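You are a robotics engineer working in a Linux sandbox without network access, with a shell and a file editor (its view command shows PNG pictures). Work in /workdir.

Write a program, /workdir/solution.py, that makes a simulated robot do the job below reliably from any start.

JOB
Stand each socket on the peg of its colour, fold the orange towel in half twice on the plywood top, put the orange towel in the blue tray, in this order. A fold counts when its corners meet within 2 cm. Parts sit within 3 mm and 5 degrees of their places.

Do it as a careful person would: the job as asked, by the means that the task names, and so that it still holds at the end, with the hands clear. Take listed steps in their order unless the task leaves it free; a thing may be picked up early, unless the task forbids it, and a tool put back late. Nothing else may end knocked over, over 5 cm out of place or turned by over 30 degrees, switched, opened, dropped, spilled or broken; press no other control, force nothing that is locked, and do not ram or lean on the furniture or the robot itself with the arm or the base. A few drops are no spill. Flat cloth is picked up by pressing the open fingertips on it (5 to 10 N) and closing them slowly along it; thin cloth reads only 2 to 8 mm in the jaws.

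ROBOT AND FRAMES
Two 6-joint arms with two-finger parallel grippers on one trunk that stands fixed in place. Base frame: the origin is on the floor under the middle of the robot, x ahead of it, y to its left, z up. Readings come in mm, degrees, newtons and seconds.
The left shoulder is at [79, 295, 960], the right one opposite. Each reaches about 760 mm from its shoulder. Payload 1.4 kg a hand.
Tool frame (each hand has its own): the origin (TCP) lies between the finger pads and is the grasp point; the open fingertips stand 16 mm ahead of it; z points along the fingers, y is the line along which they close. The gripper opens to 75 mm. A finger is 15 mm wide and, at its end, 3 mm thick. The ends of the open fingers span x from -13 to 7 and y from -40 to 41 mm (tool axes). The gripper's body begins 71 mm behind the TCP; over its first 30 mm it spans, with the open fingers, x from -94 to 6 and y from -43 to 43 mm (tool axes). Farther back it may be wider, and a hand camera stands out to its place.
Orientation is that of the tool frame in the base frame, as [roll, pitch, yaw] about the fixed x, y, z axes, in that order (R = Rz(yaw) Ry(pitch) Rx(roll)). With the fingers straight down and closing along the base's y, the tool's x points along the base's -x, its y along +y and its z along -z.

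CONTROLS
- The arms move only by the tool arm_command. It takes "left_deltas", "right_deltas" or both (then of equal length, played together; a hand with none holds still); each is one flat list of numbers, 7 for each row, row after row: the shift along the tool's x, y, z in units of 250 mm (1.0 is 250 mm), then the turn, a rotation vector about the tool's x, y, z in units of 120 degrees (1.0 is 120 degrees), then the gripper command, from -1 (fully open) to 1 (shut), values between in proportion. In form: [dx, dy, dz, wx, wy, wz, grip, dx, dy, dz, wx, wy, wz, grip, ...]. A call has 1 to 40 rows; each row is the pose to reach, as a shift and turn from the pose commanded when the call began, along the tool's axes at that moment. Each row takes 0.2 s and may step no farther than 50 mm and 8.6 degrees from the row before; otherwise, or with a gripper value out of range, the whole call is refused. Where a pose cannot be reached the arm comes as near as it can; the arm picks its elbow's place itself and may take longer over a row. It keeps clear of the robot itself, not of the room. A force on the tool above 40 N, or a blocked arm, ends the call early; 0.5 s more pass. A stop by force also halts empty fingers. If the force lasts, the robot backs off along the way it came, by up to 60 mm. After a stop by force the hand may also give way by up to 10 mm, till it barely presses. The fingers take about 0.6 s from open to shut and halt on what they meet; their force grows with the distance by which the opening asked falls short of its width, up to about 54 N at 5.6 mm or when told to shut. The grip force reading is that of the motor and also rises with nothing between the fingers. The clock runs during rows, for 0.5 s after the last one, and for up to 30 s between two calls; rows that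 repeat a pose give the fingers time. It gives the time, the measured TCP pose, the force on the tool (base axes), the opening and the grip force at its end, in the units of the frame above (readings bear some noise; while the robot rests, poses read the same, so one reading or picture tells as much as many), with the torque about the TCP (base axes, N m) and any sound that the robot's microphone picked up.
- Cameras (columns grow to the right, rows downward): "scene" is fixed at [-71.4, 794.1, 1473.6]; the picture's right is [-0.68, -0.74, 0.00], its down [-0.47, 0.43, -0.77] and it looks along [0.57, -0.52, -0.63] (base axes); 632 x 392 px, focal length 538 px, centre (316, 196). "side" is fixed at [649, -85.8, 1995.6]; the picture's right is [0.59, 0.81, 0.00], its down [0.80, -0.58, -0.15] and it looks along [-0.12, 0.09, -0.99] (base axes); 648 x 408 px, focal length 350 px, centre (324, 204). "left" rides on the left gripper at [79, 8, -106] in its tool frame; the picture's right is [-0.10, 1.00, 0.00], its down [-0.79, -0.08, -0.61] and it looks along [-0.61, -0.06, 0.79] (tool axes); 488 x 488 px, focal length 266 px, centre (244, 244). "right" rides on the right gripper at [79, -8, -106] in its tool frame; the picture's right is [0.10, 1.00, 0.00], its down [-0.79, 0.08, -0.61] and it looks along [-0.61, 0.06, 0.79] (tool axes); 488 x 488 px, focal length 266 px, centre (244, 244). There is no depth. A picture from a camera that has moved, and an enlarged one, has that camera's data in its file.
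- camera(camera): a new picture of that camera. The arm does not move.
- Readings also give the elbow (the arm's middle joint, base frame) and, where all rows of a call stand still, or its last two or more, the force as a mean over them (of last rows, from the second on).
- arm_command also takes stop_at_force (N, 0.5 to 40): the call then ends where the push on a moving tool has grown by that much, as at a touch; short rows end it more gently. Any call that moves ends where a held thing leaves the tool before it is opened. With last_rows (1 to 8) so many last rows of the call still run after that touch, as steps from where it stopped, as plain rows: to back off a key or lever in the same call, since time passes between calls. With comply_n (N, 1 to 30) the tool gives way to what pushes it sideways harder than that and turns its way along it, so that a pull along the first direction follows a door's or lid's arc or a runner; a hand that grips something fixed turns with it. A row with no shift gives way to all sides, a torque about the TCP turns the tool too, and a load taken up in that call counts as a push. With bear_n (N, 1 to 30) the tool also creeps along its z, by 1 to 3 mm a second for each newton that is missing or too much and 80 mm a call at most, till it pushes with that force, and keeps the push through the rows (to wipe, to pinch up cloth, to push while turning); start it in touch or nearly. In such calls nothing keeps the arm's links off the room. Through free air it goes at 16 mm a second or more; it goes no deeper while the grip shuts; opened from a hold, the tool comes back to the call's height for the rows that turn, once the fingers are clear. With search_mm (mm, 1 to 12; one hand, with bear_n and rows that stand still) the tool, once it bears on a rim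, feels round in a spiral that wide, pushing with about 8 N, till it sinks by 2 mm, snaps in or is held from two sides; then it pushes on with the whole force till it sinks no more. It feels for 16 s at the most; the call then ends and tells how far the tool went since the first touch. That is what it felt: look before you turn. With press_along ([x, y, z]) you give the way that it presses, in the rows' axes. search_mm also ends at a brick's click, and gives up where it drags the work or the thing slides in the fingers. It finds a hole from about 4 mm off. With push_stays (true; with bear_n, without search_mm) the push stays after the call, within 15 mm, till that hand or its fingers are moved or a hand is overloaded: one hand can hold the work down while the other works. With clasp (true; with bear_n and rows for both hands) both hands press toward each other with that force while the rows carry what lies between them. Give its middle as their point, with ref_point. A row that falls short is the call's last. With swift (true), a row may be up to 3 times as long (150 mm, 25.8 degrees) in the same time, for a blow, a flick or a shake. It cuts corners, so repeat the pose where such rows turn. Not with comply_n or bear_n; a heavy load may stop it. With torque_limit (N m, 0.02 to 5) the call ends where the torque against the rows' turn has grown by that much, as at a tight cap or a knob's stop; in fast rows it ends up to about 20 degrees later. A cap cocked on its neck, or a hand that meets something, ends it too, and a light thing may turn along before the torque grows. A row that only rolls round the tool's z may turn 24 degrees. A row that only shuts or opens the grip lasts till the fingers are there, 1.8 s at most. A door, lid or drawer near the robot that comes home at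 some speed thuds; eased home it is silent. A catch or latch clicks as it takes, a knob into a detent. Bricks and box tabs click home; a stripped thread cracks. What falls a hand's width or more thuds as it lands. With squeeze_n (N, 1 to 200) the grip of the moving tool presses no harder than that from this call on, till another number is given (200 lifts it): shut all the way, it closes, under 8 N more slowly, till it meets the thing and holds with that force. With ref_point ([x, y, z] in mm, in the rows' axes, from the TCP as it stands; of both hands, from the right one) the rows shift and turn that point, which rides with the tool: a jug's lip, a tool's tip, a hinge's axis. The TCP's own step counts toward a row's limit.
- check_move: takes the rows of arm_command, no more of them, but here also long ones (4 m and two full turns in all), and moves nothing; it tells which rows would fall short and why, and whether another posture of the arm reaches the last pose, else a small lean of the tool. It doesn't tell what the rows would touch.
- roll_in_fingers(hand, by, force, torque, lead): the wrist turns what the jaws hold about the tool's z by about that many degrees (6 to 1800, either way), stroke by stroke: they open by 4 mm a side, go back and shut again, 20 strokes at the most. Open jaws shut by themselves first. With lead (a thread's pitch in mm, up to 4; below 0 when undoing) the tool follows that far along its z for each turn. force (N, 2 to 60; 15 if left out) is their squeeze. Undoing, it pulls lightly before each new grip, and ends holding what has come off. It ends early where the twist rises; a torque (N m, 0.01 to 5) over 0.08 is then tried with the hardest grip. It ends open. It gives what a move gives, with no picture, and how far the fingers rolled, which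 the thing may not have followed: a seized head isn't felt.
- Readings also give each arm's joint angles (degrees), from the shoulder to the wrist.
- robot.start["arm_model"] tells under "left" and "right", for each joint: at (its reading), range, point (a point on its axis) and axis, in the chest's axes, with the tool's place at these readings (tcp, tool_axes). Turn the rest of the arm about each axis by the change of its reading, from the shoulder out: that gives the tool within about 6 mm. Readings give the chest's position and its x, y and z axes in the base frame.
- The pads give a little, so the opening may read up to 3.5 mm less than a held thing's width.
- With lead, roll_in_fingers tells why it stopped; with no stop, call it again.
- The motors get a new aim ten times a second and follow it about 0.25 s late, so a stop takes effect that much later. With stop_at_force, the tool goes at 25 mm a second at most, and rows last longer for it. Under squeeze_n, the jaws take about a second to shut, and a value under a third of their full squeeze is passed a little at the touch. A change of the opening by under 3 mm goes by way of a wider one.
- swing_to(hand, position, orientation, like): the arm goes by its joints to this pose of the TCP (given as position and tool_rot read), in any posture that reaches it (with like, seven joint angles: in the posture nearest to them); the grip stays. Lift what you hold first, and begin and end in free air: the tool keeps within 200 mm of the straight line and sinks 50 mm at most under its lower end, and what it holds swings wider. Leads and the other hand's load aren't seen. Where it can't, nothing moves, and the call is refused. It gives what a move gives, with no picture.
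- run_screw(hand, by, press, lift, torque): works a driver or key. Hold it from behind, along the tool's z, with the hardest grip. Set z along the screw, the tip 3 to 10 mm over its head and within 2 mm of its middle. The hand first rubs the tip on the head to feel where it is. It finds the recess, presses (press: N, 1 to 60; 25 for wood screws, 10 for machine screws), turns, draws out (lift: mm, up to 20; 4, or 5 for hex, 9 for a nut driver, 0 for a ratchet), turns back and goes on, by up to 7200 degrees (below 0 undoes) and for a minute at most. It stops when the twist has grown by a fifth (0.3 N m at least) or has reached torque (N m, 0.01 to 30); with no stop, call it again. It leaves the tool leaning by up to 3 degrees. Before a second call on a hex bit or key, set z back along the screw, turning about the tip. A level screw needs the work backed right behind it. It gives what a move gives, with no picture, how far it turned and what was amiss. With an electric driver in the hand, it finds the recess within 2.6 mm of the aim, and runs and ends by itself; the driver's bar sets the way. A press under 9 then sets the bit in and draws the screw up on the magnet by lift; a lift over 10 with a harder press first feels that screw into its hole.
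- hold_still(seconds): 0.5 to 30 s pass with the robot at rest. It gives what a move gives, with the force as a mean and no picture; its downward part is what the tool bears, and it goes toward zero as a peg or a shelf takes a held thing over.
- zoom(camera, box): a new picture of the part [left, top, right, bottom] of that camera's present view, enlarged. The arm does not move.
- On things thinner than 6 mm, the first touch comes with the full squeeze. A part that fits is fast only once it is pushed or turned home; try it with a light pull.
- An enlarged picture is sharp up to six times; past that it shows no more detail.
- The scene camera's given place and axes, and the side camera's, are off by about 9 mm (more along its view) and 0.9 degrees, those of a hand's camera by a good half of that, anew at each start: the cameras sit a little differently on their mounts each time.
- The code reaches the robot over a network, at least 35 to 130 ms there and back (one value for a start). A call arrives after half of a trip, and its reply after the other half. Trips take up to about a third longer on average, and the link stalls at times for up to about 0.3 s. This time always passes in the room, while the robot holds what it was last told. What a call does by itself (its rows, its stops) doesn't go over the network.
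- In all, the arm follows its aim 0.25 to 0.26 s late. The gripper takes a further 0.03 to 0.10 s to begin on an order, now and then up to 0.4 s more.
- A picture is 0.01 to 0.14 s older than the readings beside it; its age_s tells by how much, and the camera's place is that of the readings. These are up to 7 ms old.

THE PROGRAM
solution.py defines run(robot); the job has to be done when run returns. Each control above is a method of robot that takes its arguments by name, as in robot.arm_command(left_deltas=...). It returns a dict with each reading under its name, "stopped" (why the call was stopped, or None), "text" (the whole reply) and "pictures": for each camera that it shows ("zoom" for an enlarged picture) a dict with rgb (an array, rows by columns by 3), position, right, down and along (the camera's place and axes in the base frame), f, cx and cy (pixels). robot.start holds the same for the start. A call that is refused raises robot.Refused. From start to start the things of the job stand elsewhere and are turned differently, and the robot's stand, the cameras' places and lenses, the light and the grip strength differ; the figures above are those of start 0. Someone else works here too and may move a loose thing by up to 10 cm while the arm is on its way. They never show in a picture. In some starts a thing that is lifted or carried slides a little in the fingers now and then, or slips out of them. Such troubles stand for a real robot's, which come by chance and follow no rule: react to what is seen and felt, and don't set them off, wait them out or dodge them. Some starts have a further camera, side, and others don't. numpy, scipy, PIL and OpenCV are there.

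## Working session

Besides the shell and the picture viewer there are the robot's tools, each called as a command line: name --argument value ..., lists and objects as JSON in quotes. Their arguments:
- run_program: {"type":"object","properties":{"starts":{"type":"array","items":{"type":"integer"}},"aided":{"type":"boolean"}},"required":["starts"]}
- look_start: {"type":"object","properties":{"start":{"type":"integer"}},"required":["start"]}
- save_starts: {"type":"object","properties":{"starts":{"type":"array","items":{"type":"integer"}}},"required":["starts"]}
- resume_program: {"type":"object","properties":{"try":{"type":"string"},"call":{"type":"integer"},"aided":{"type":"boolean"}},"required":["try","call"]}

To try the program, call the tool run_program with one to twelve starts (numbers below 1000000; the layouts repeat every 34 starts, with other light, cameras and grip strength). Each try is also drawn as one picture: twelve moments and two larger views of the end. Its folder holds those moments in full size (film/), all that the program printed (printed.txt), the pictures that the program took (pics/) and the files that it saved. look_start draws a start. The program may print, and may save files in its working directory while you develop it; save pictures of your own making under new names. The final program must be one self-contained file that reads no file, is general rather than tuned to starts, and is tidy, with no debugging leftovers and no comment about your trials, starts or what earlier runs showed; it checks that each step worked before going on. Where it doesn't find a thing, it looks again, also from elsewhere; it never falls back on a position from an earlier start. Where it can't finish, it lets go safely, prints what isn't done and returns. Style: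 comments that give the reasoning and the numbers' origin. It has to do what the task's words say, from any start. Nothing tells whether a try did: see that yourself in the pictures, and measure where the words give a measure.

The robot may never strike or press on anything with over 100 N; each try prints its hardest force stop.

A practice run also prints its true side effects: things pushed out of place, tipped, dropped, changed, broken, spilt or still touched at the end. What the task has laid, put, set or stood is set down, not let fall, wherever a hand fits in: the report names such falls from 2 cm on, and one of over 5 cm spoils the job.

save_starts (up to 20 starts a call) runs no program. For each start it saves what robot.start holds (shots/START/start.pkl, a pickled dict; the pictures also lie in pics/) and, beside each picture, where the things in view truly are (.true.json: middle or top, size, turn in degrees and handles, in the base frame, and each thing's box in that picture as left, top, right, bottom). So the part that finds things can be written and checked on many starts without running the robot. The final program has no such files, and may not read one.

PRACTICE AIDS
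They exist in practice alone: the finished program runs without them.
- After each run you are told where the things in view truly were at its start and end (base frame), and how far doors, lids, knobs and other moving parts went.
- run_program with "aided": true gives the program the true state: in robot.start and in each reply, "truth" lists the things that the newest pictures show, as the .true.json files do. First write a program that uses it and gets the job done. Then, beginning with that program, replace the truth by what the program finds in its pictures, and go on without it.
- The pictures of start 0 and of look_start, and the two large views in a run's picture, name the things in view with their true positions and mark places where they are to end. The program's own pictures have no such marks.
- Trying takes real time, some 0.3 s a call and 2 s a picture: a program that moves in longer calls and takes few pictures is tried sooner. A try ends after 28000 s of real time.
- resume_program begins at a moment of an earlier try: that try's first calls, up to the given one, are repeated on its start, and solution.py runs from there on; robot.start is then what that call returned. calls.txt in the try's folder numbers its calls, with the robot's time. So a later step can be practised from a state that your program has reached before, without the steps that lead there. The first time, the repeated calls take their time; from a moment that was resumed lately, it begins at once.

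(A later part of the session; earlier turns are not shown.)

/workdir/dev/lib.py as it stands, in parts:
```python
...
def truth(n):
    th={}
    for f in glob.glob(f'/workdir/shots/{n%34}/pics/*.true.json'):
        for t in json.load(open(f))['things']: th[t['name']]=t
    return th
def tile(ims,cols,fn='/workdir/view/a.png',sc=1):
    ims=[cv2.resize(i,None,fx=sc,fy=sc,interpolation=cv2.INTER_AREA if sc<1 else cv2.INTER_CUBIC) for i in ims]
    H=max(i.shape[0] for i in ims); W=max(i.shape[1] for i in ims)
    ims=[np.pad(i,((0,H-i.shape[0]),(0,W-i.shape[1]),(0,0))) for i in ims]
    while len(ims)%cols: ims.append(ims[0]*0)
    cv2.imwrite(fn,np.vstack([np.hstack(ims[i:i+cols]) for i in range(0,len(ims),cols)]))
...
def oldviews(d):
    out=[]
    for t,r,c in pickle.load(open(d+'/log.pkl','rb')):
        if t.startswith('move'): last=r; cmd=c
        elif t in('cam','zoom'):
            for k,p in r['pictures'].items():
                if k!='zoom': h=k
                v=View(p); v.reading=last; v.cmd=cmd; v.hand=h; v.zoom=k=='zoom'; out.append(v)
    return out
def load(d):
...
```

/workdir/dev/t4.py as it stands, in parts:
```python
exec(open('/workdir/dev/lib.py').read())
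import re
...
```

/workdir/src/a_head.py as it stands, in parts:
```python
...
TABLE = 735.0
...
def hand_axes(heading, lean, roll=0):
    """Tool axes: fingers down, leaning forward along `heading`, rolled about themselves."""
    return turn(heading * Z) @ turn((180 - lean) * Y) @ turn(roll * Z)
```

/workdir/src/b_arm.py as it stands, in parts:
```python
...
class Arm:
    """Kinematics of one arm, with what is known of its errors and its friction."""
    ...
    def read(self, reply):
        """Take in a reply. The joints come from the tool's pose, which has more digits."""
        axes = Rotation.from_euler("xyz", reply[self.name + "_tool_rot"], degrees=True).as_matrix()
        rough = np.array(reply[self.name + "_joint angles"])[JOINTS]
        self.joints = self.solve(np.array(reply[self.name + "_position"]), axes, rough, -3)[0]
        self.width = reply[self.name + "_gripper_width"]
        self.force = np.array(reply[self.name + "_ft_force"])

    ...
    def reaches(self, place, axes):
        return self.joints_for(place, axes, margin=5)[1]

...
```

run_program --starts '[34,36,39,40,43,45,46,47,53,59,64,65]' --aided true

```text
start 34: the program ran to its end; ended at 202 s after 157 calls; force stops 0; side effects: none; picture: runs/013_start34/film.png
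truly, at the start (base frame, mm): orange banded socket middle [354.0, 391.0, 754.0], turned 40.0 degrees; purple banded socket middle [463.0, 305.0, 754.0], turned -70.0 degrees; yellow banded socket middle [406.0, 165.0, 754.0], turned 175.0 degrees; green banded socket middle [435.0, 350.0, 754.0], turned -17.0 degrees; blue banded socket middle [372.0, 215.0, 754.0], turned 150.0 degrees; red banded socket middle [399.0, 481.0, 754.0], turned -172.0 degrees; white banded socket middle [436.0, 412.0, 754.0], turned -25.0 degrees; orange towel middle [530.0, -35.0, 736.0], its own corners [[350.0, 129.0, 736.0], [395.0, -238.0, 736.0], [710.0, -200.0, 736.0], [664.0, 167.0, 736.0]], 99% lying open; plywood top top [580.0, -20.0, 735.0], turned -90.0 degrees; blue tray top [621.0, -439.0, 739.0], turned -87.0 degrees; socket set leaflet middle [705.0, 391.0, 868.0], turned -89.0 degrees
truly, at the end (base frame, mm): orange banded socket middle [354.0, 391.0, 754.0], turned 40.0 degrees; purple banded socket middle [463.0, 305.0, 754.0], turned -70.0 degrees; yellow banded socket middle [406.0, 165.0, 754.0], turned 175.0 degrees; green banded socket middle [435.0, 350.0, 754.0], turned -17.0 degrees; blue banded socket middle [372.0, 215.0, 754.0], turned 150.0 degrees; red banded socket middle [399.0, 481.0, 754.0], turned -172.0 degrees; white banded socket middle [436.0, 412.0, 754.0], turned -25.0 degrees; orange towel middle [622.0, -438.0, 743.0], its own corners [[700.0, -353.0, 744.0], [703.0, -351.0, 747.0], [707.0, -369.0, 743.0], [696.0, -349.0, 740.0]], 26% lying open; plywood top top [580.0, -20.0, 735.0], turned -90.0 degrees; blue tray top [621.0, -439.0, 739.0], turned -87.0 degrees; blue tray middle [621.0, -439.0, 750.0], turned -87.0 degrees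; lid middle [605.0, -840.0, 814.0], turned -85.0 degrees; socket set leaflet middle [705.0, 391.0, 868.0], turned -89.0 degrees

start 36: the program ran to its end; ended at 222 s after 163 calls; force stops 0; side effects: none; picture: runs/013_start36/film.png
truly, at the start (base frame, mm): orange banded socket middle [388.0, 375.0, 754.0], turned 93.0 degrees; purple banded socket middle [526.0, 425.0, 754.0], turned -3.0 degrees; yellow banded socket middle [383.0, 292.0, 754.0], turned -177.0 degrees; green banded socket middle [458.0, 490.0, 754.0], turned 8.0 degrees; blue banded socket middle [427.0, 204.0, 754.0], turned -83.0 degrees; red banded socket middle [462.0, 424.0, 754.0], turned -93.0 degrees; white banded socket middle [469.0, 318.0, 754.0], turned -150.0 degrees; orange towel middle [563.0, 11.0, 736.0], its own corners [[383.0, 175.0, 736.0], [428.0, -192.0, 736.0], [744.0, -154.0, 736.0], [697.0, 214.0, 736.0]], 99% lying open; plywood top top [630.0, 30.0, 735.0], turned -90.0 degrees; blue tray top [523.0, -376.0, 739.0], turned -92.0 degrees
truly, at the end (base frame, mm): orange banded socket middle [388.0, 375.0, 754.0], turned 93.0 degrees; purple banded socket middle [526.0, 425.0, 754.0], turned -3.0 degrees; yellow banded socket middle [383.0, 292.0, 754.0], turned -177.0 degrees; green banded socket middle [458.0, 490.0, 754.0], turned 8.0 degrees; blue banded socket middle [427.0, 204.0, 754.0], turned -83.0 degrees; red banded socket middle [462.0, 424.0, 754.0], turned -93.0 degrees; white banded socket middle [469.0, 318.0, 754.0], turned -150.0 degrees; orange towel middle [527.0, -376.0, 743.0], its own corners [[610.0, -296.0, 742.0], [615.0, -295.0, 743.0], [615.0, -301.0, 749.0], [610.0, -299.0, 740.0]], 26% lying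 open; plywood top top [630.0, 30.0, 735.0], turned -90.0 degrees; blue tray top [523.0, -376.0, 739.0], turned -92.0 degrees; blue tray middle [523.0, -376.0, 750.0], turned -92.0 degrees

start 39: the program ran to its end; ended at 211 s after 154 calls; force stops 0; side effects: none; picture: runs/013_start39/film.png
truly, at the start (base frame, mm): orange banded socket middle [442.0, 241.0, 754.0], turned 122.0 degrees; purple banded socket middle [446.0, 399.0, 754.0], turned -100.0 degrees; yellow banded socket middle [395.0, 208.0, 754.0], turned -178.0 degrees; green banded socket middle [573.0, 497.0, 754.0], turned 84.0 degrees; blue banded socket middle [449.0, 168.0, 754.0], turned 169.0 degrees; red banded socket middle [382.0, 436.0, 754.0], turned -177.0 degrees; white banded socket middle [443.0, 499.0, 754.0], turned 2.0 degrees; orange towel middle [530.0, -35.0, 736.0], its own corners [[350.0, 129.0, 736.0], [395.0, -238.0, 736.0], [710.0, -200.0, 736.0], [664.0, 168.0, 736.0]], 99% lying open; plywood top top [580.0, -20.0, 735.0], turned -90.0 degrees; blue tray top [564.0, -414.0, 739.0], turned -75.0 degrees; socket set leaflet middle [715.0, 392.0, 868.0], turned -91.0 degrees
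truly, at the end (base frame, mm): orange banded socket middle [442.0, 241.0, 754.0], turned 122.0 degrees; purple banded socket middle [446.0, 399.0, 754.0], turned -100.0 degrees; yellow banded socket middle [395.0, 208.0, 754.0], turned -178.0 degrees; green banded socket middle [573.0, 497.0, 754.0], turned 84.0 degrees; blue banded socket middle [449.0, 168.0, 754.0], turned 169.0 degrees; red banded socket middle [382.0, 436.0, 754.0], turned -177.0 degrees; white banded socket middle [443.0, 499.0, 754.0], turned 2.0 degrees; orange towel middle [571.0, -386.0, 743.0], its own corners [[642.0, -288.0, 742.0], [632.0, -288.0, 743.0], [641.0, -304.0, 747.0], [640.0, -290.0, 740.0]], 26% lying open; plywood top top [580.0, -20.0, 735.0], turned -90.0 degrees; blue tray top [564.0, -414.0, 739.0], turned -75.0 degrees; blue tray middle [564.0, -414.0, 750.0], turned -75.0 degrees

start 40: the program ran to its end; ended at 205 s after 159 calls; force stops 0; side effects: none; picture: runs/013_start40/film.png
truly, at the start (base frame, mm): orange banded socket middle [476.0, 207.0, 754.0], turned 57.0 degrees; purple banded socket middle [467.0, 310.0, 754.0], turned -86.0 degrees; yellow banded socket middle [485.0, 259.0, 754.0], turned 163.0 degrees; green banded socket middle [551.0, 442.0, 754.0], turned 42.0 degrees; blue banded socket middle [402.0, 256.0, 754.0], turned -127.0 degrees; red banded socket middle [530.0, 131.0, 754.0], turned 172.0 degrees; white banded socket middle [433.0, 120.0, 754.0], turned 86.0 degrees; orange towel middle [580.0, -85.0, 736.0], its own corners [[400.0, 79.0, 736.0], [445.0, -288.0, 736.0], [760.0, -250.0, 736.0], [714.0, 117.0, 736.0]], 99% lying open; plywood top top [630.0, -70.0, 735.0], turned -90.0 degrees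; blue tray top [539.0, -454.0, 739.0], turned -90.0 degrees
truly, at the end (base frame, mm): orange banded socket middle [476.0, 207.0, 754.0], turned 57.0 degrees; purple banded socket middle [467.0, 310.0, 754.0], turned -86.0 degrees; yellow banded socket middle [485.0, 259.0, 754.0], turned 163.0 degrees; green banded socket middle [551.0, 442.0, 754.0], turned 42.0 degrees; blue banded socket middle [402.0, 256.0, 754.0], turned -127.0 degrees; red banded socket middle [530.0, 131.0, 754.0], turned 172.0 degrees; white banded socket middle [433.0, 120.0, 754.0], turned 86.0 degrees; orange towel middle [543.0, -452.0, 745.0], its own corners [[626.0, -381.0, 742.0], [614.0, -347.0, 750.0], [625.0, -386.0, 748.0], [619.0, -367.0, 740.0]], 26% lying open; plywood top top [630.0, -70.0, 735.0], turned -90.0 degrees; blue tray top [539.0, -454.0, 739.0], turned -90.0 degrees; blue tray middle [539.0, -454.0, 750.0], turned -90.0 degrees

start 43: the program ran to its end; ended at 216 s after 156 calls; force stops 0; side effects: none; picture: runs/013_start43/film.png
truly, at the start (base frame, mm): orange banded socket middle [365.0, 467.0, 754.0], turned 93.0 degrees; purple banded socket middle [314.0, 493.0, 754.0], turned -8.0 degrees; yellow banded socket middle [301.0, 263.0, 754.0], turned 93.0 degrees; green banded socket middle [419.0, 459.0, 754.0], turned 21.0 degrees; blue banded socket middle [416.0, 274.0, 754.0], turned 31.0 degrees; red banded socket middle [313.0, 361.0, 754.0], turned 26.0 degrees; white banded socket middle [350.0, 581.0, 754.0], turned -56.0 degrees; orange towel middle [480.0, 65.0, 736.0], its own corners [[300.0, 229.0, 736.0], [345.0, -138.0, 736.0], [660.0, -100.0, 736.0], [614.0, 267.0, 736.0]], 99% lying open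; plywood top top [530.0, 80.0, 735.0], turned -90.0 degrees; blue tray top [501.0, -339.0, 739.0], turned -64.0 degrees
truly, at the end (base frame, mm): orange banded socket middle [365.0, 467.0, 754.0], turned 93.0 degrees; purple banded socket middle [314.0, 493.0, 754.0], turned -8.0 degrees; yellow banded socket middle [301.0, 263.0, 754.0], turned 93.0 degrees; green banded socket middle [419.0, 459.0, 754.0], turned 21.0 degrees; blue banded socket middle [416.0, 274.0, 754.0], turned 31.0 degrees; red banded socket middle [313.0, 361.0, 754.0], turned 26.0 degrees; white banded socket middle [350.0, 581.0, 754.0], turned -56.0 degrees; orange towel middle [494.0, -329.0, 743.0], its own corners [[519.0, -215.0, 742.0], [509.0, -210.0, 744.0], [535.0, -226.0, 747.0], [518.0, -217.0, 740.0]], 27% lying open; plywood top top [530.0, 80.0, 735.0], turned -90.0 degrees; blue tray top [501.0, -339.0, 739.0], turned -64.0 degrees; blue tray middle [501.0, -339.0, 750.0], turned -64.0 degrees; lid middle [555.0, -740.0, 814.0], turned -85.0 degrees

start 45: the program ran to its end; ended at 208 s after 158 calls; force stops 0; side effects: none; picture: runs/013_start45/film.png
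truly, at the start (base frame, mm): orange banded socket middle [264.0, 437.0, 754.0], turned -132.0 degrees; purple banded socket middle [367.0, 566.0, 754.0], turned 80.0 degrees; yellow banded socket middle [350.0, 451.0, 754.0], turned -91.0 degrees; green banded socket middle [311.0, 475.0, 754.0], turned 173.0 degrees; blue banded socket middle [291.0, 226.0, 754.0], turned 66.0 degrees; red banded socket middle [343.0, 384.0, 754.0], turned 127.0 degrees; white banded socket middle [350.0, 245.0, 754.0], turned 53.0 degrees; orange towel middle [430.0, 15.0, 736.0], its own corners [[250.0, 179.0, 736.0], [295.0, -188.0, 736.0], [610.0, -150.0, 736.0], [564.0, 217.0, 736.0]], 99% lying open; plywood top top [480.0, 30.0, 735.0], turned -90.0 degrees; blue tray top [409.0, -361.0, 739.0], turned -92.0 degrees; socket set leaflet middle [624.0, 443.0, 868.0], turned -91.0 degrees; blue tray middle [409.0, -361.0, 750.0], turned -92.0 degrees
truly, at the end (base frame, mm): orange banded socket middle [264.0, 437.0, 754.0], turned -132.0 degrees; purple banded socket middle [367.0, 566.0, 754.0], turned 80.0 degrees; yellow banded socket middle [350.0, 451.0, 754.0], turned -91.0 degrees; green banded socket middle [311.0, 475.0, 754.0], turned 173.0 degrees; blue banded socket middle [291.0, 226.0, 754.0], turned 66.0 degrees; red banded socket middle [343.0, 384.0, 754.0], turned 127.0 degrees; white banded socket middle [350.0, 245.0, 754.0], turned 53.0 degrees; orange towel middle [405.0, -354.0, 743.0], its own corners [[485.0, -261.0, 741.0], [466.0, -262.0, 745.0], [470.0, -270.0, 752.0], [486.0, -262.0, 740.0]], 27% lying open; plywood top top [480.0, 30.0, 735.0], turned -90.0 degrees; blue tray top [409.0, -361.0, 739.0], turned -92.0 degrees; blue tray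 middle [409.0, -361.0, 750.0], turned -92.0 degrees; socket set leaflet middle [624.0, 443.0, 868.0], turned -91.0 degrees

start 46: the program ran to its end; ended at 207 s after 161 calls; force stops 0; side effects: none; picture: runs/013_start46/film.png
truly, at the start (base frame, mm): orange banded socket middle [371.0, 387.0, 754.0], turned 134.0 degrees; purple banded socket middle [487.0, 313.0, 754.0], turned 173.0 degrees; yellow banded socket middle [390.0, 483.0, 754.0], turned 108.0 degrees; green banded socket middle [440.0, 357.0, 754.0], turned -110.0 degrees; blue banded socket middle [425.0, 417.0, 754.0], turned 152.0 degrees; red banded socket middle [396.0, 276.0, 754.0], turned -91.0 degrees; white banded socket middle [395.0, 178.0, 754.0], turned 176.0 degrees; orange towel middle [530.0, -35.0, 736.0], its own corners [[350.0, 129.0, 736.0], [395.0, -238.0, 736.0], [710.0, -200.0, 736.0], [664.0, 167.0, 736.0]], 99% lying open; plywood top top [580.0, -20.0, 735.0], turned -90.0 degrees; blue tray top [628.0, -422.0, 739.0], turned -109.0 degrees
truly, at the end (base frame, mm): orange banded socket middle [371.0, 387.0, 754.0], turned 134.0 degrees; purple banded socket middle [487.0, 313.0, 754.0], turned 173.0 degrees; yellow banded socket middle [390.0, 483.0, 754.0], turned 108.0 degrees; green banded socket middle [440.0, 357.0, 754.0], turned -110.0 degrees; blue banded socket middle [425.0, 417.0, 754.0], turned 152.0 degrees; red banded socket middle [396.0, 276.0, 754.0], turned -91.0 degrees; white banded socket middle [395.0, 178.0, 754.0], turned 176.0 degrees; orange towel middle [647.0, -412.0, 743.0], its own corners [[747.0, -378.0, 742.0], [765.0, -359.0, 753.0], [760.0, -381.0, 748.0], [747.0, -376.0, 740.0]], 28%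 lying open; plywood top top [580.0, -20.0, 735.0], turned -90.0 degrees; blue tray top [628.0, -422.0, 739.0], turned -109.0 degrees; blue tray middle [628.0, -422.0, 750.0], turned -109.0 degrees

start 47: the program ran to its end; ended at 213 s after 156 calls; force stops 0; side effects: none; picture: runs/013_start47/film.png
truly, at the start (base frame, mm): orange banded socket middle [316.0, 132.0, 754.0], turned -158.0 degrees; purple banded socket middle [464.0, 455.0, 754.0], turned -102.0 degrees; yellow banded socket middle [396.0, 67.0, 754.0], turned 172.0 degrees; green banded socket middle [347.0, 277.0, 754.0], turned -147.0 degrees; blue banded socket middle [299.0, 283.0, 754.0], turned 110.0 degrees; red banded socket middle [345.0, 206.0, 754.0], turned -124.0 degrees; white banded socket middle [416.0, 125.0, 754.0], turned 115.0 degrees; orange towel middle [480.0, -135.0, 736.0], its own corners [[300.0, 29.0, 736.0], [344.0, -338.0, 736.0], [660.0, -300.0, 736.0], [614.0, 67.0, 736.0]], 99% lying open; plywood top top [530.0, -120.0, 735.0], turned -90.0 degrees; blue tray top [463.0, -527.0, 739.0], turned -103.0 degrees
truly, at the end (base frame, mm): orange banded socket middle [316.0, 132.0, 754.0], turned -158.0 degrees; purple banded socket middle [464.0, 455.0, 754.0], turned -102.0 degrees; yellow banded socket middle [396.0, 67.0, 754.0], turned 172.0 degrees; green banded socket middle [347.0, 277.0, 754.0], turned -147.0 degrees; blue banded socket middle [299.0, 283.0, 754.0], turned 110.0 degrees; red banded socket middle [345.0, 206.0, 754.0], turned -124.0 degrees; white banded socket middle [416.0, 125.0, 754.0], turned 115.0 degrees; orange towel middle [465.0, -462.0, 749.0], its own corners [[553.0, -362.0, 736.0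], [563.0, -412.0, 769.0], [563.0, -587.0, 740.0], [501.0, -312.0, 736.0]], 38% lying open; plywood top top [530.0, -120.0, 735.0], turned -90.0 degrees; blue tray top [463.0, -527.0, 739.0], turned -103.0 degrees; blue tray middle [463.0, -527.0, 750.0], turned -103.0 degrees; socket set leaflet middle [677.0, 285.0, 868.0], turned -90.0 degrees

start 53: the program ran to its end; ended at 209 s after 163 calls; force stops 0; side effects: none; picture: runs/013_start53/film.png
truly, at the start (base frame, mm): orange banded socket middle [301.0, 406.0, 754.0], turned 25.0 degrees; purple banded socket middle [318.0, 279.0, 754.0], turned 147.0 degrees; yellow banded socket middle [340.0, 511.0, 754.0], turned -141.0 degrees; green banded socket middle [345.0, 337.0, 754.0], turned -17.0 degrees; blue banded socket middle [282.0, 189.0, 754.0], turned -131.0 degrees; red banded socket middle [276.0, 352.0, 754.0], turned 159.0 degrees; white banded socket middle [368.0, 222.0, 754.0], turned 152.0 degrees; orange towel middle [430.0, -35.0, 736.0], its own corners [[250.0, 129.0, 736.0], [295.0, -238.0, 736.0], [610.0, -200.0, 736.0], [564.0, 167.0, 736.0]], 99% lying open; plywood top top [480.0, -20.0, 735.0], turned -90.0 degrees; blue tray top [478.0, -423.0, 739.0], turned -86.0 degrees; socket set leaflet middle [621.0, 391.0, 868.0], turned -92.0 degrees
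truly, at the end (base frame, mm): orange banded socket middle [301.0, 406.0, 754.0], turned 25.0 degrees; purple banded socket middle [318.0, 279.0, 754.0], turned 147.0 degrees; yellow banded socket middle [340.0, 511.0, 754.0], turned -141.0 degrees; green banded socket middle [345.0, 337.0, 754.0], turned -17.0 degrees; blue banded socket middle [282.0, 189.0, 754.0], turned -131.0 degrees; red banded socket middle [276.0, 352.0, 754.0], turned 159.0 degrees; white banded socket middle [368.0, 222.0, 754.0], turned 152.0 degrees; orange towel middle [477.0, -405.0, 743.0], its own corners [[550.0, -310.0, 746.0], [546.0, -309.0, 750.0], [555.0, -327.0, 749.0], [549.0, -312.0, 740.0]], 26% lying open; plywood top top [480.0, -20.0, 735.0], turned -90.0 degrees; blue tray top [478.0, -423.0, 739.0], turned -86.0 degrees; blue tray middle [478.0, -423.0, 750.0], turned -86.0 degrees; socket set leaflet middle [621.0, 391.0, 868.0], turned -92.0 degrees; lid middle [505.0, -840.0, 814.0], turned -85.0 degrees

start 59: the program ran to its end; ended at 206 s after 163 calls; force stops 0; side effects: none; picture: runs/013_start59/film.png
truly, at the start (base frame, mm): orange banded socket middle [402.0, 518.0, 754.0], turned 111.0 degrees; purple banded socket middle [375.0, 378.0, 754.0], turned 75.0 degrees; yellow banded socket middle [303.0, 423.0, 754.0], turned 161.0 degrees; green banded socket middle [298.0, 259.0, 754.0], turned -71.0 degrees; blue banded socket middle [247.0, 471.0, 754.0], turned 93.0 degrees; red banded socket middle [350.0, 286.0, 754.0], turned -24.0 degrees; white banded socket middle [356.0, 444.0, 754.0], turned 65.0 degrees; orange towel middle [430.0, 15.0, 736.0], its own corners [[250.0, 179.0, 736.0], [295.0, -188.0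, 736.0], [610.0, -150.0, 736.0], [564.0, 217.0, 736.0]], 99% lying open; plywood top top [480.0, 30.0, 735.0], turned -90.0 degrees; blue tray top [503.0, -333.0, 739.0], turned -96.0 degrees; socket set leaflet middle [634.0, 435.0, 868.0], turned -90.0 degrees
truly, at the end (base frame, mm): orange banded socket middle [402.0, 518.0, 754.0], turned 111.0 degrees; purple banded socket middle [375.0, 378.0, 754.0], turned 75.0 degrees; yellow banded socket middle [303.0, 423.0, 754.0], turned 161.0 degrees; green banded socket middle [298.0, 259.0, 754.0], turned -71.0 degrees; blue banded socket middle [247.0, 471.0, 754.0], turned 93.0 degrees; red banded socket middle [350.0, 286.0, 754.0], turned -24.0 degrees; white banded socket middle [356.0, 444.0, 754.0], turned 65.0 degrees; orange towel middle [505.0, -321.0, 743.0], its own corners [[592.0, -240.0, 742.0], [589.0, -237.0, 752.0], [587.0, -253.0, 753.0], [590.0, -242.0, 740.0]], 26% lying open; plywood top top [480.0, 30.0, 735.0], turned -90.0 degrees; blue tray top [503.0, -333.0, 739.0], turned -96.0 degrees; blue tray middle [503.0, -333.0, 750.0], turned -96.0 degrees; socket set leaflet middle [634.0, 435.0, 868.0], turned -90.0 degrees

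start 64: the program ran to its end; ended at 209 s after 157 calls; force stops 0; side effects: none; picture: runs/013_start64/film.png
truly, at the start (base frame, mm): orange banded socket middle [518.0, 356.0, 754.0], turned 124.0 degrees; purple banded socket middle [478.0, 170.0, 754.0], turned -9.0 degrees; yellow banded socket middle [392.0, 391.0, 754.0], turned 153.0 degrees; green banded socket middle [468.0, 113.0, 754.0], turned 100.0 degrees; blue banded socket middle [544.0, 291.0, 754.0], turned -159.0 degrees; red banded socket middle [513.0, 500.0, 754.0], turned -94.0 degrees; white banded socket middle [475.0, 297.0, 754.0], turned -9.0 degrees; orange towel middle [580.0, -85.0, 736.0], its own corners [[400.0, 79.0, 736.0], [445.0, -288.0, 736.0], [760.0, -250.0, 736.0], [714.0, 118.0, 736.0]], 99% lying open; plywood top top [630.0, -70.0, 735.0], turned -90.0 degrees; blue tray top [672.0, -467.0, 739.0], turned -77.0 degrees
truly, at the end (base frame, mm): orange banded socket middle [518.0, 356.0, 754.0], turned 124.0 degrees; purple banded socket middle [478.0, 170.0, 754.0], turned -9.0 degrees; yellow banded socket middle [392.0, 391.0, 754.0], turned 153.0 degrees; green banded socket middle [468.0, 113.0, 754.0], turned 100.0 degrees; blue banded socket middle [544.0, 291.0, 754.0], turned -159.0 degrees; red banded socket middle [513.0, 500.0, 754.0], turned -94.0 degrees; white banded socket middle [475.0, 297.0, 754.0], turned -9.0 degrees; orange towel middle [670.0, -463.0, 743.0], its own corners [[740.0, -373.0, 741.0], [736.0, -361.0, 745.0], [753.0, -389.0, 748.0], [737.0, -372.0, 740.0]], 28% lying open; plywood top top [630.0, -70.0, 735.0], turned -90.0 degrees; blue tray top [672.0, -467.0, 739.0], turned -77.0 degrees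; blue tray middle [672.0, -467.0, 750.0], turned -77.0 degrees

start 65: the program ran to its end; ended at 201 s after 159 calls; force stops 0; side effects: none; picture: runs/013_start65/film.png
truly, at the start (base frame, mm): orange banded socket middle [445.0, 84.0, 754.0], turned -158.0 degrees; purple banded socket middle [404.0, 274.0, 754.0], turned -34.0 degrees; yellow banded socket middle [453.0, 198.0, 754.0], turned -175.0 degrees; green banded socket middle [453.0, 311.0, 754.0], turned 16.0 degrees; blue banded socket middle [352.0, 329.0, 754.0], turned -91.0 degrees; red banded socket middle [459.0, 262.0, 754.0], turned 76.0 degrees; white banded socket middle [375.0, 172.0, 754.0], turned 19.0 degrees; orange towel middle [530.0, -135.0, 736.0], its own corners [[350.0, 29.0, 736.0], [394.0, -338.0, 736.0], [710.0, -300.0, 736.0], [664.0, 67.0, 736.0]], 99% lying open; plywood top top [580.0, -120.0, 735.0], turned -90.0 degrees; blue tray top [500.0, -510.0, 739.0], turned -79.0 degrees; blue tray middle [500.0, -510.0, 750.0], turned -79.0 degrees
truly, at the end (base frame, mm): orange banded socket middle [445.0, 84.0, 754.0], turned -158.0 degrees; purple banded socket middle [404.0, 274.0, 754.0], turned -34.0 degrees; yellow banded socket middle [453.0, 198.0, 754.0], turned -175.0 degrees; green banded socket middle [453.0, 311.0, 754.0], turned 16.0 degrees; blue banded socket middle [352.0, 329.0, 754.0], turned -91.0 degrees; red banded socket middle [459.0, 262.0, 754.0], turned 76.0 degrees; white banded socket middle [375.0, 172.0, 754.0], turned 19.0 degrees; orange towel middle [503.0, -499.0, 744.0], its own corners [[566.0, -393.0, 742.0], [557.0, -400.0, 745.0], [560.0, -432.0, 761.0], [561.0, -389.0, 740.0]], 27% lying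 open; plywood top top [580.0, -120.0, 735.0], turned -90.0 degrees; blue tray top [500.0, -510.0, 739.0], turned -79.0 degrees; blue tray middle [500.0, -510.0, 750.0], turned -79.0 degrees
```

```bash
cd /workdir && cat > dev/t5.py <<'E'
import glob,sys,re
rows=[]
for d in sorted(glob.glob(f'runs/{sys.argv[1]}*')):
    L=open(d+'/out.txt').read().split('\n')
    k=int(L[0].split()[0]); V=eval(L[0].split(' ',1)[1])
    sq=lambda s:re.sub(r'\[ ','[',re.sub(r'\s+',' ',s))
    out=[f"{d.split('start')[1]} {[V[x] for x in sys.argv[2].split(',') if x]}"]
    sel=[l for l in L if re.search(sys.argv[3],l)]
    if len(sys.argv)>4: sel=eval('sel['+sys.argv[4]+']')
    out+=[sq(l.split(' ',1)[1]).replace('GAP ','') for l in sel]
    rows.append((k,' |'.join(out)))
for k,r in sorted(rows): print(r)
E
python3 dev/t5.py 013 iron1 'GAP' :2; python3 dev/t5.py 013 open2,in2,iron2 'GAP|pinch ' 4:7;  python3 dev/t5.py 013 open3,tilt3 'GAP (pinched|end)|pinch ' 3:
```

```text
34 [((-2, 0), (-3, 4))] |brushed [0 2 7] [-9 0 15] [506 157 736] 0.51 752.0 |fold1 [0 2 5] [-5 0 11] [506 157 736] 0.51 750.0
36 [((-8, 0), (3, 0))] |brushed [-4 4 11] [-4 -1 14] [541 202 736] 0.51 762.0 |fold1 [-2 3 7] [0 0 10] [540 203 736] 0.51 762.0
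39 [((-3, 4), (-2, 0))] |brushed [-2 0 14] [-9 1 15] [512 150 736] 0.51 752.0 |fold1 [0 0 10] [-10 1 15] [512 151 736] 0.51 752.0
40 [((3, 0), (-8, 0))] |brushed [-5 1 16] [-8 -1 15] [601 95 736] 0.51 755.0 |fold1 [-5 1 16] [-3 -2 11] [600 96 736] 0.51 755.0
43 [((-2, 0), (-3, 4))] |brushed [-1 0 11] [-7 0 16] [456 258 736] 0.5 753.0 |fold1 [1 0 8] [-2 0 12] [456 258 736] 0.5 753.0
45 [((-8, 0), (3, 0))] |brushed [-1 -3 2] [-9 0 15] [448 209 736] 0.51 751.0 |fold1 [0 -1 2] [-4 0 12] [447 209 736] 0.51 748.0
46 [((-3, 4), (-2, 0))] |brushed [-5 -1 12] [-5 -1 14] [504 156 736] 0.5 751.0 |fold1 [-2 0 7] [-2 -1 11] [504 156 736] 0.5 748.0
47 [((3, 0), (-8, 0))] |brushed [0 -5 17] [-9 2 16] [454 53 736] 0.51 753.0 |fold1 [5 -3 10] [-4 1 13] [454 53 736] 0.51 750.0
53 [((-2, 0), (-3, 4))] |brushed [-3 1 12] [-8 -2 15] [457 155 736] 0.51 751.0 |fold1 [2 1 6] [-4 -2 12] [456 155 736] 0.51 748.0
59 [((-8, 0), (3, 0))] |brushed [-1 0 12] [-8 2 15] [461 204 736] 0.51 752.0 |fold1 [1 0 9] [-4 2 12] [460 205 736] 0.51 748.0
64 [((-3, 4), (-2, 0))] |brushed [6 -6 10] [-10 1 17] [562 105 736] 0.51 753.0 |fold1 [6 -6 9] [-3 1 12] [563 106 736] 0.51 752.0
65 [((3, 0), (-8, 0))] |brushed [1 1 11] [-6 -2 15] [502 57 736] 0.51 751.0 |fold1 [2 1 7] [-3 -2 11] [502 57 736] 0.51 748.0
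34 [32, 70, (-2, 0)] | pinch right 2.6 [-8.1 -11.3 3.4] |brushed [4 -5 1] [1 12 8] [2 -4 5] [513 95 736] 0.27 761.0 |fold2 [5 -5 1] [1 12 8] [3 -5 5] [512 95 736] 0.27 761.0
36 [40, 70, (-2, 0)] | pinch right 6.5 [-6.5 -13.4 -2.9] |brushed [0 2 1] [-4 14 1] [-4 6 17] [545 135 736] 0.26 756.0 |fold2 [-1 2 1] [-4 14 0] [-4 8 10] [549 144 736] 0.26 756.0
39 [50, 70, (-2, 0)] | pinch right 4.3 [-5.8 -12.7 -1.2] |brushed [2 0 2] [-9 4 4] [-6 -2 13] [512 93 736] 0.26 754.0 |fold2 [3 0 2] [-8 3 2] [-6 -1 10] [510 98 736] 0.26 753.0
40 [32, 70, (-8, 0)] | pinch right 2.2 [-7.8 -9.4 5.9] |brushed [5 -12 1] [-10 32 1] [-8 0 8] [592 38 736] 0.26 775.0 |fold2 [6 -12 1] [-8 32 3] [-6 0 8] [591 38 736] 0.26 775.0
43 [40, 70, (-8, 0)] | pinch right 2.7 [-3.5 -13.1 -1.1] |brushed [3 0 1] [-3 17 0] [-3 13 6] [453 182 736] 0.26 755.0 |fold2 [3 1 2] [-2 18 0] [-2 13 5] [453 181 736] 0.26 755.0
45 [50, 70, (-8, 0)] | pinch right 4.3 [-6.6 -13.6 0.7] |brushed [0 -1 2] [-18 4 4] [-16 -1 19] [451 166 736] 0.27 756.0 |fold2 [0 -1 2] [-18 5 4] [-16 0 17] [451 165 736] 0.27 756.0
46 [32, 50, (-3, 4)] | pinch right 8.0 [-3.4 -17.9 3.6] |brushed [0 -4 2] [1 18 17] [-3 8 8] [518 90 736] 0.26 769.0 |fold2 [2 -3 2] [1 20 17] [-4 10 12] [513 98 736] 0.26 769.0
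47 [40, 50, (-3, 4)] | pinch right 2.4 [-5.6 -5.6 3.3] |brushed [50 -51 0] [34 -44 16] [74 -279 0] [454 47 736] 0.38 769.0 |fold2 [49 -51 0] [34 -44 16] [74 -279 0] [454 47 736] 0.38 769.0
53 [50, 50, (-3, 4)] | pinch right 4.3 [-3.7 -12.7 0.9] |brushed [3 1 3] [-3 4 14] [-3 -4 17] [458 100 736] 0.26 770.0 |fold2 [3 1 3] [-3 6 9] [-3 -1 12] [458 100 736] 0.26 769.0
59 [32, 50, (3, 0)] | pinch right 2.6 [-9.4 -10.6 -2.5] |brushed [2 1 2] [-1 21 11] [-7 5 18] [473 142 736] 0.26 768.0 |fold2 [2 1 2] [-1 23 10] [-7 12 13] [472 141 736] 0.26 768.0
64 [40, 50, (3, 0)] | pinch right 2.7 [-2.7 -10.3 -1.1] |brushed [6 -4 0] [-3 16 3] [3 0 17] [565 52 736] 0.26 758.0 |fold2 [6 -4 0] [-1 17 2] [3 5 11] [564 50 736] 0.26 758.0
65 [50, 50, (3, 0)] | pinch right 3.2 [-4.8 -13.2 -0.4] |brushed [4 1 2] [-2 1 12] [-15 -26 22] [507 -3 736] 0.27 760.0 |fold2 [4 1 2] [-3 3 5] [-14 -28 21] [506 -3 736] 0.27 760.0
34 [32, 4] | pinch right 8.0 [-3.8 -13.1 3.7] |pinched [4 -5 1] [3 9 8] [5 -7 5] [512 90 736] 0.25 764.0 |end [4 -4 4] [7 -2 7] [11 -20 3] [696 -349 740] 0.26 764.0
36 [32, 7] | pinch right 4.8 [-2.2 -11. 1.9] |pinched [-1 3 1] [-1 9 3] [3 -1 11] [551 135 736] 0.24 763.0 |end [0 3 2] [5 4 3] [5 -2 9] [610 -299 740] 0.26 758.0
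39 [42, 4] | pinch right 2.8 [-7.8 -18.5 -0.3] |pinched [3 1 2] [-8 3 3] [0 -14 7] [511 92 736] 0.24 768.0 |end [2 2 2] [-8 2 3] [1 -14 7] [640 -290 740] 0.26 760.0
40 [42, 7] | pinch right 3.7 [-5.3 -14.9 2.4] |pinched [6 -12 1] [-9 30 2] [-4 -7 9] [591 34 736] 0.23 777.0 |end [7 -14 2] [-5 20 10] [6 -19 8] [619 -367 740] 0.26 780.0
43 [52, 4] | pinch right 9.8 [-6.6 -16.6 0.4] |pinched [2 0 2] [-3 17 0] [-3 13 5] [455 175 736] 0.23 765.0 |end [1 2 2] [-9 7 4] [17 -9 7] [518 -217 740] 0.27 762.0
45 [52, 7] | pinch right 2.9 [-0.4 -17.5 1.7] |pinched [0 0 2] [-17 5 4] [-14 -4 14] [447 163 736] 0.23 773.0 |end [-1 1 1] [-20 0 5] [-16 -8 12] [486 -262 740] 0.27 760.0
46 [32, 4] | pinch right 6.8 [-0.6 -10.6 3.3] |pinched [1 -3 2] [1 20 17] [-2 3 10] [514 101 736] 0.26 773.0 |end [0 -2 2] [18 17 13] [13 -5 8] [747 -376 740] 0.28 763.0
47 [32, 7] | pinch right 1.8 [-12.9 -13.5 -0.2] |pinched [49 -51 0] [32 -53 16] [62 -297 4] [454 47 736] 0.37 768.0 |end [52 -50 0] [62 -100 33] [62 -275 4] [501 -312 736] 0.38 783.0
53 [42, 4] | pinch right 10.0 [-4.2 -16.1 3.1] |pinched [3 0 3] [-3 6 9] [-3 -5 12] [458 94 736] 0.24 769.0 |end [1 2 6] [-3 3 10] [6 -15 9] [549 -312 740] 0.26 761.0
59 [42, 7] | pinch right 10.0 [-8. -20.7 0.8] |pinched [2 1 2] [-1 22 10] [-5 6 13] [472 135 736] 0.25 767.0 |end [2 2 2] [-1 5 12] [-3 -11 13] [590 -242 740] 0.26 762.0
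64 [52, 4] | pinch right 9.9 [-5.2 -12.5 1.4] |pinched [6 -4 0] [0 17 2] [4 5 10] [565 41 736] 0.23 765.0 |end [3 -1 1] [-1 11 5] [16 -17 8] [737 -372 740] 0.28 762.0
65 [52, 7] | pinch right 9.6 [-4.1 -14.1 0.9] |pinched [4 1 2] [-3 3 5] [-13 -27 21] [505 -8 736] 0.24 763.0 |end [5 -4 2] [-4 -11 5] [-1 -43 21] [561 -389 740] 0.27 764.0
```

```bash
cd /workdir && python3 dev/t5.py 013 open3,tilt3 'touch|pinch | w |GAP rim' -4: | cut -c1-200; python3 dev/t5.py 013 open2 'touch| w |raised' 2:5 | cut -c1-200; cat > dev/t6.py <<'E'
exec(open('/workdir/dev/lib.py').read())
import sys
# usage: batch cols scale tag:occurrence:offset ... ; crops to the upper part
ims=[]
for d in sorted(glob.glob(f'runs/{sys.argv[1]}*')):
    L=open(d+'/out.txt').read().split('\n'); P=pickle.load(open(d+'/log.pkl','rb'))[1]
    for a in sys.argv[4:]:
        tag,occ,off=a.split(':')
        try: n=[int(l.split()[0]) for l in L if tag in l][int(occ)]; l=P[len([p for p in P if p['n']<=n])+int(off)]
        except IndexError: ims.append(np.zeros((330,488,3),np.uint8)); continue
        im=np.ascontiguousarray(l['picture']['rgb'][:330,:488,::-1]); cv2.putText(im,f"{d.split('start')[1]} {l['n']}",(3,25),0,.9,(0,255,255),2); ims.append(im)
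tile(ims,int(sys.argv[2]),sc=float(sys.argv[3]))
E
python3 dev/t6.py 013 6 0.5 raised:0:-1 pinched:0:0 'GAP end:0:-1'
```

```text
34 [32, 4] | touch [-2.6 -0.7 0. ] 3.81 [2.3 0.6 9.5] | pinch right 8.0 [-3.8 -13.1 3.7] |rim [5 -5 3] [6 3 7] [12 -11 23] [687 -264 736] 0.21 845.0 | w 3.2
36 [32, 7] | touch [1.5 1.5 -0.7] 6.73 [2.1 1.9 4.2] | pinch right 4.8 [-2.2 -11. 1.9] |rim [0 2 0] [3 3 1] [5 4 13] [603 -216 736] 0.2 814.0 | w 3.4
39 [42, 4] | touch [-0.2 -0.8 -1.4] 3.83 [2.4 0.9 6.5] | pinch right 2.8 [-7.8 -18.5 -0.3] |rim [3 2 1] [-7 2 2] [4 -14 7] [604 -213 736] 0.22 826.0 | w 2.8
40 [42, 7] | touch [-1.9 0.2 0.7] 7.05 [-6. -1. 8.6] | pinch right 3.7 [-5.3 -14.9 2.4] |rim [6 -11 3] [-7 27 2] [3 -7 21] [613 -281 736] 0.21 842.0 | w 2.9
43 [52, 4] | touch [-2.3 -2.4 -0.9] 3.52 [-0.1 1. 8.2] | pinch right 9.8 [-6.6 -16.6 0.4] |rim [2 2 1] [-7 10 0] [14 -5 12] [483 -145 736] 0.23 825.0 | w 7.9
45 [52, 7] | touch [0.6 -1.1 2.1] 6.6 [-2.4 -1.3 7.6] | pinch right 2.9 [-0.4 -17.5 1.7] |rim [0 -1 2] [-16 0 2] [-13 -8 6] [483 -177 736] 0.21 820.0 | w 2.9
46 [32, 4] | touch [-0.6 1.3 1.1] 3.74 [-2. -0.2 7.5] | pinch right 6.8 [-0.6 -10.6 3.3] |rim [1 0 6] [14 23 12] [6 6 15] [763 -282 736] 0.23 833.0 | w 2.3
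47 [32, 7] | touch [-2.9 0.3 1.4] 6.93 [1.7 0.3 8.9] | pinch right 1.8 [-12.9 -13.5 -0.2] |rim [58 -42 5] [76 -101 1] [77 -248 10] [489 -209 736] 0.39 807.0 | w 1.8
53 [42, 4] | touch [-1.7 -0.7 1.1] 3.84 [1.6 1. 10. ] | pinch right 10.0 [-4.2 -16.1 3.1] |rim [3 1 2] [-2 6 4] [7 -12 6] [539 -227 736] 0.23 817.0 | w 9.2
59 [42, 7] | touch [-2.5 -0.6 -0.8] 6.61 [5.6 3.1 11. ] | pinch right 10.0 [-8. -20.7 0.8] |rim [3 1 1] [1 10 8] [-2 -5 10] [593 -157 736] 0.22 817.0 | w 9.2
64 [52, 4] | touch [-1.9 1.1 -0.2] 3.84 [-0.1 -0.5 8. ] | pinch right 9.9 [-5.2 -12.5 1.4] |rim [5 -2 0] [-1 12 0] [16 -10 17] [706 -279 736] 0.23 843.0 | w 9.6
65 [52, 7] | touch [-0.3 -0.1 0.9] 6.32 [2.7 0.8 7.8] | pinch right 9.6 [-4.1 -14.1 0.9] |rim [5 -1 1] [-4 -5 3] [-6 -19 33] [540 -310 736] 0.22 819.0 | w 9.6
34 [32] | touch [0.1 0.1 -0.1] 4.68 [1.7 0. 8.9] | w 2.6 |raised [[513, 136, 740], [478, -188, 799], [489, -177, 792], [510, 141, 736]] 804.0
36 [40] | touch [-5. -1. -2.6] 4.4 [-0.9 0.5 6.5] | w 6.5 |raised [[540, 200, 743], [524, -128, 813], [523, -153, 778], [541, 197, 736]] 813.0
39 [50] | touch [-0.3 -1. -0.4] 4.6 [3.5 0.3 7.3] | w 4.3 |raised [[512, 150, 745], [482, -179, 806], [481, -191, 773], [512, 149, 736]] 806.0
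40 [32] | touch [-0.5 -0.8 -0.2] 4.72 [2.9 0.7 10.5] | w 2.2 |raised [[600, 68, 748], [513, -247, 796], [527, -234, 788], [598, 81, 736]] 800.0
43 [40] | touch [-0.6 -1.2 -1. ] 4.56 [0.4 2.4 8.7] | w 2.7 |raised [[458, 248, 743], [433, -78, 809], [422, -102, 789], [457, 247, 736]] 809.0
45 [50] | touch [-2. -0.7 0.8] 4.62 [0.1 -0.1 9.7] | w 4.3 |raised [[448, 204, 738], [435, -128, 799], [431, -131, 775], [448, 205, 736]] 801.0
46 [32] | touch [-2.4 -1. 0.7] 4.59 [-1.5 0. 8.2] | w 2.3 |raised [[508, 137, 743], [493, -182, 797], [492, -201, 786], [508, 140, 736]] 807.0
47 [40] | touch [-1.2 2.7 0.8] 4.63 [-0.1 -0.7 7.3] | w 2.4 |raised [[460, 48, 745], [433, -266, 797], [450, -320, 736], [454, 52, 736]] 808.0
53 [50] | touch [-0.5 -0.6 1.6] 4.68 [1.1 0. 8.1] | w 4.3 |raised [[459, 151, 742], [442, -174, 787], [445, -169, 779], [457, 151, 736]] 799.0
59 [32] | touch [-5.3 -1.5 -3. ] 4.6 [3.1 2.1 7. ] | w 2.6 |raised [[465, 192, 745], [440, -127, 801], [441, -128, 793], [464, 192, 736]] 811.0
64 [40] | touch [0.3 1.1 -0.9] 4.79 [1.1 0.2 6.4] | w 2.4 |raised [[569, 99, 742], [546, -226, 804], [538, -236, 783], [562, 104, 736]] 806.0
65 [50] | touch [-2.7 0.5 -0.1] 4.48 [2.9 0.5 7.9] | w 3.2 |raised [[506, 53, 742], [490, -276, 790], [481, -260, 760], [503, 53, 736]] 794.0
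```

View /workdir/view/a.png

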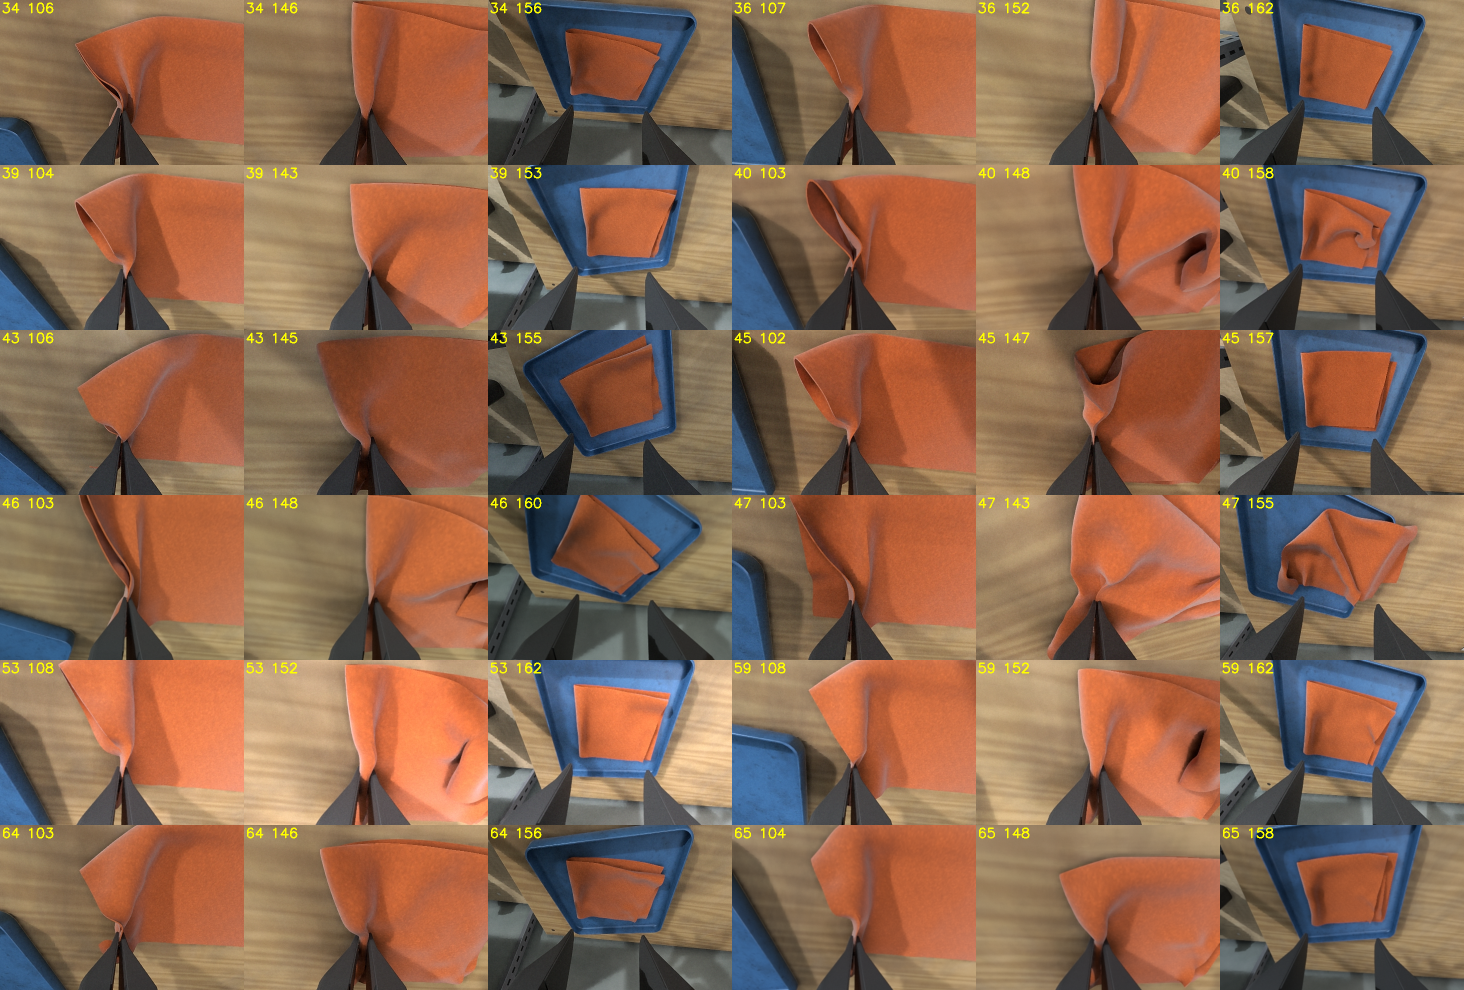

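```bash
cd /workdir && grep -h "^  \[" runs/013*/out.txt | cut -c1-120; cat > dev/k6.py <<'E'
exec(open('/workdir/dev/lib.py').read())
start,arms,V=load('012_start43'); arm=Arm(start,'left'); print(arm.limits.T, arm.base)
Ts=sorted({tuple(truth(n)['plywood top']['top'][:2]) for n in range(34)})
for T in Ts:
    P=np.array([T[0]-26-135,T[1]+342,TABLE+12])
    print(T,[''.join('#' if all(arm.reaches(P+dy*Y,hand_axes(h,l)) for l in(-27,42)) else '.' for h in range(-105,106,15)) for dy in(-120,0,120)])
E
python3 dev/k6.py
```

```text
[[-148.  -88.    2.  -88.    2. -118.]
 [ 173.  118.  175.   88.  178.  118.]] [ 60.  300.1 919. ]
(480.0, -20.0) ['############...', '..############.', '...############']
(480.0, 30.0) ['.############..', '..#############', '....###########']
(530.0, -120.0) ['####..######...', '#############..', '..############.']
(530.0, -70.0) ['############...', '.############..', '..#############']
(530.0, -20.0) ['#############..', '..############.', '...############']
(530.0, 30.0) ['.############..', '..#############', '...######.#####']
(530.0, 80.0) ['.#############.', '...############', '....####.....##']
(580.0, -120.0) ['##.......###...', '######..#####..', '..############.']
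(580.0, -70.0) ['####....####...', '.#############.', '..#####...#####']
(580.0, -20.0) ['#####...#####..', '.#############.', '...####....####']
(580.0, 30.0) ['.############..', '..#####..######', '...###......###']
(630.0, -70.0) ['##........###..', '.###......####.', '..###.......###']
(630.0, 30.0) ['.###......####.', '..###.......###', '...##.........#']
```

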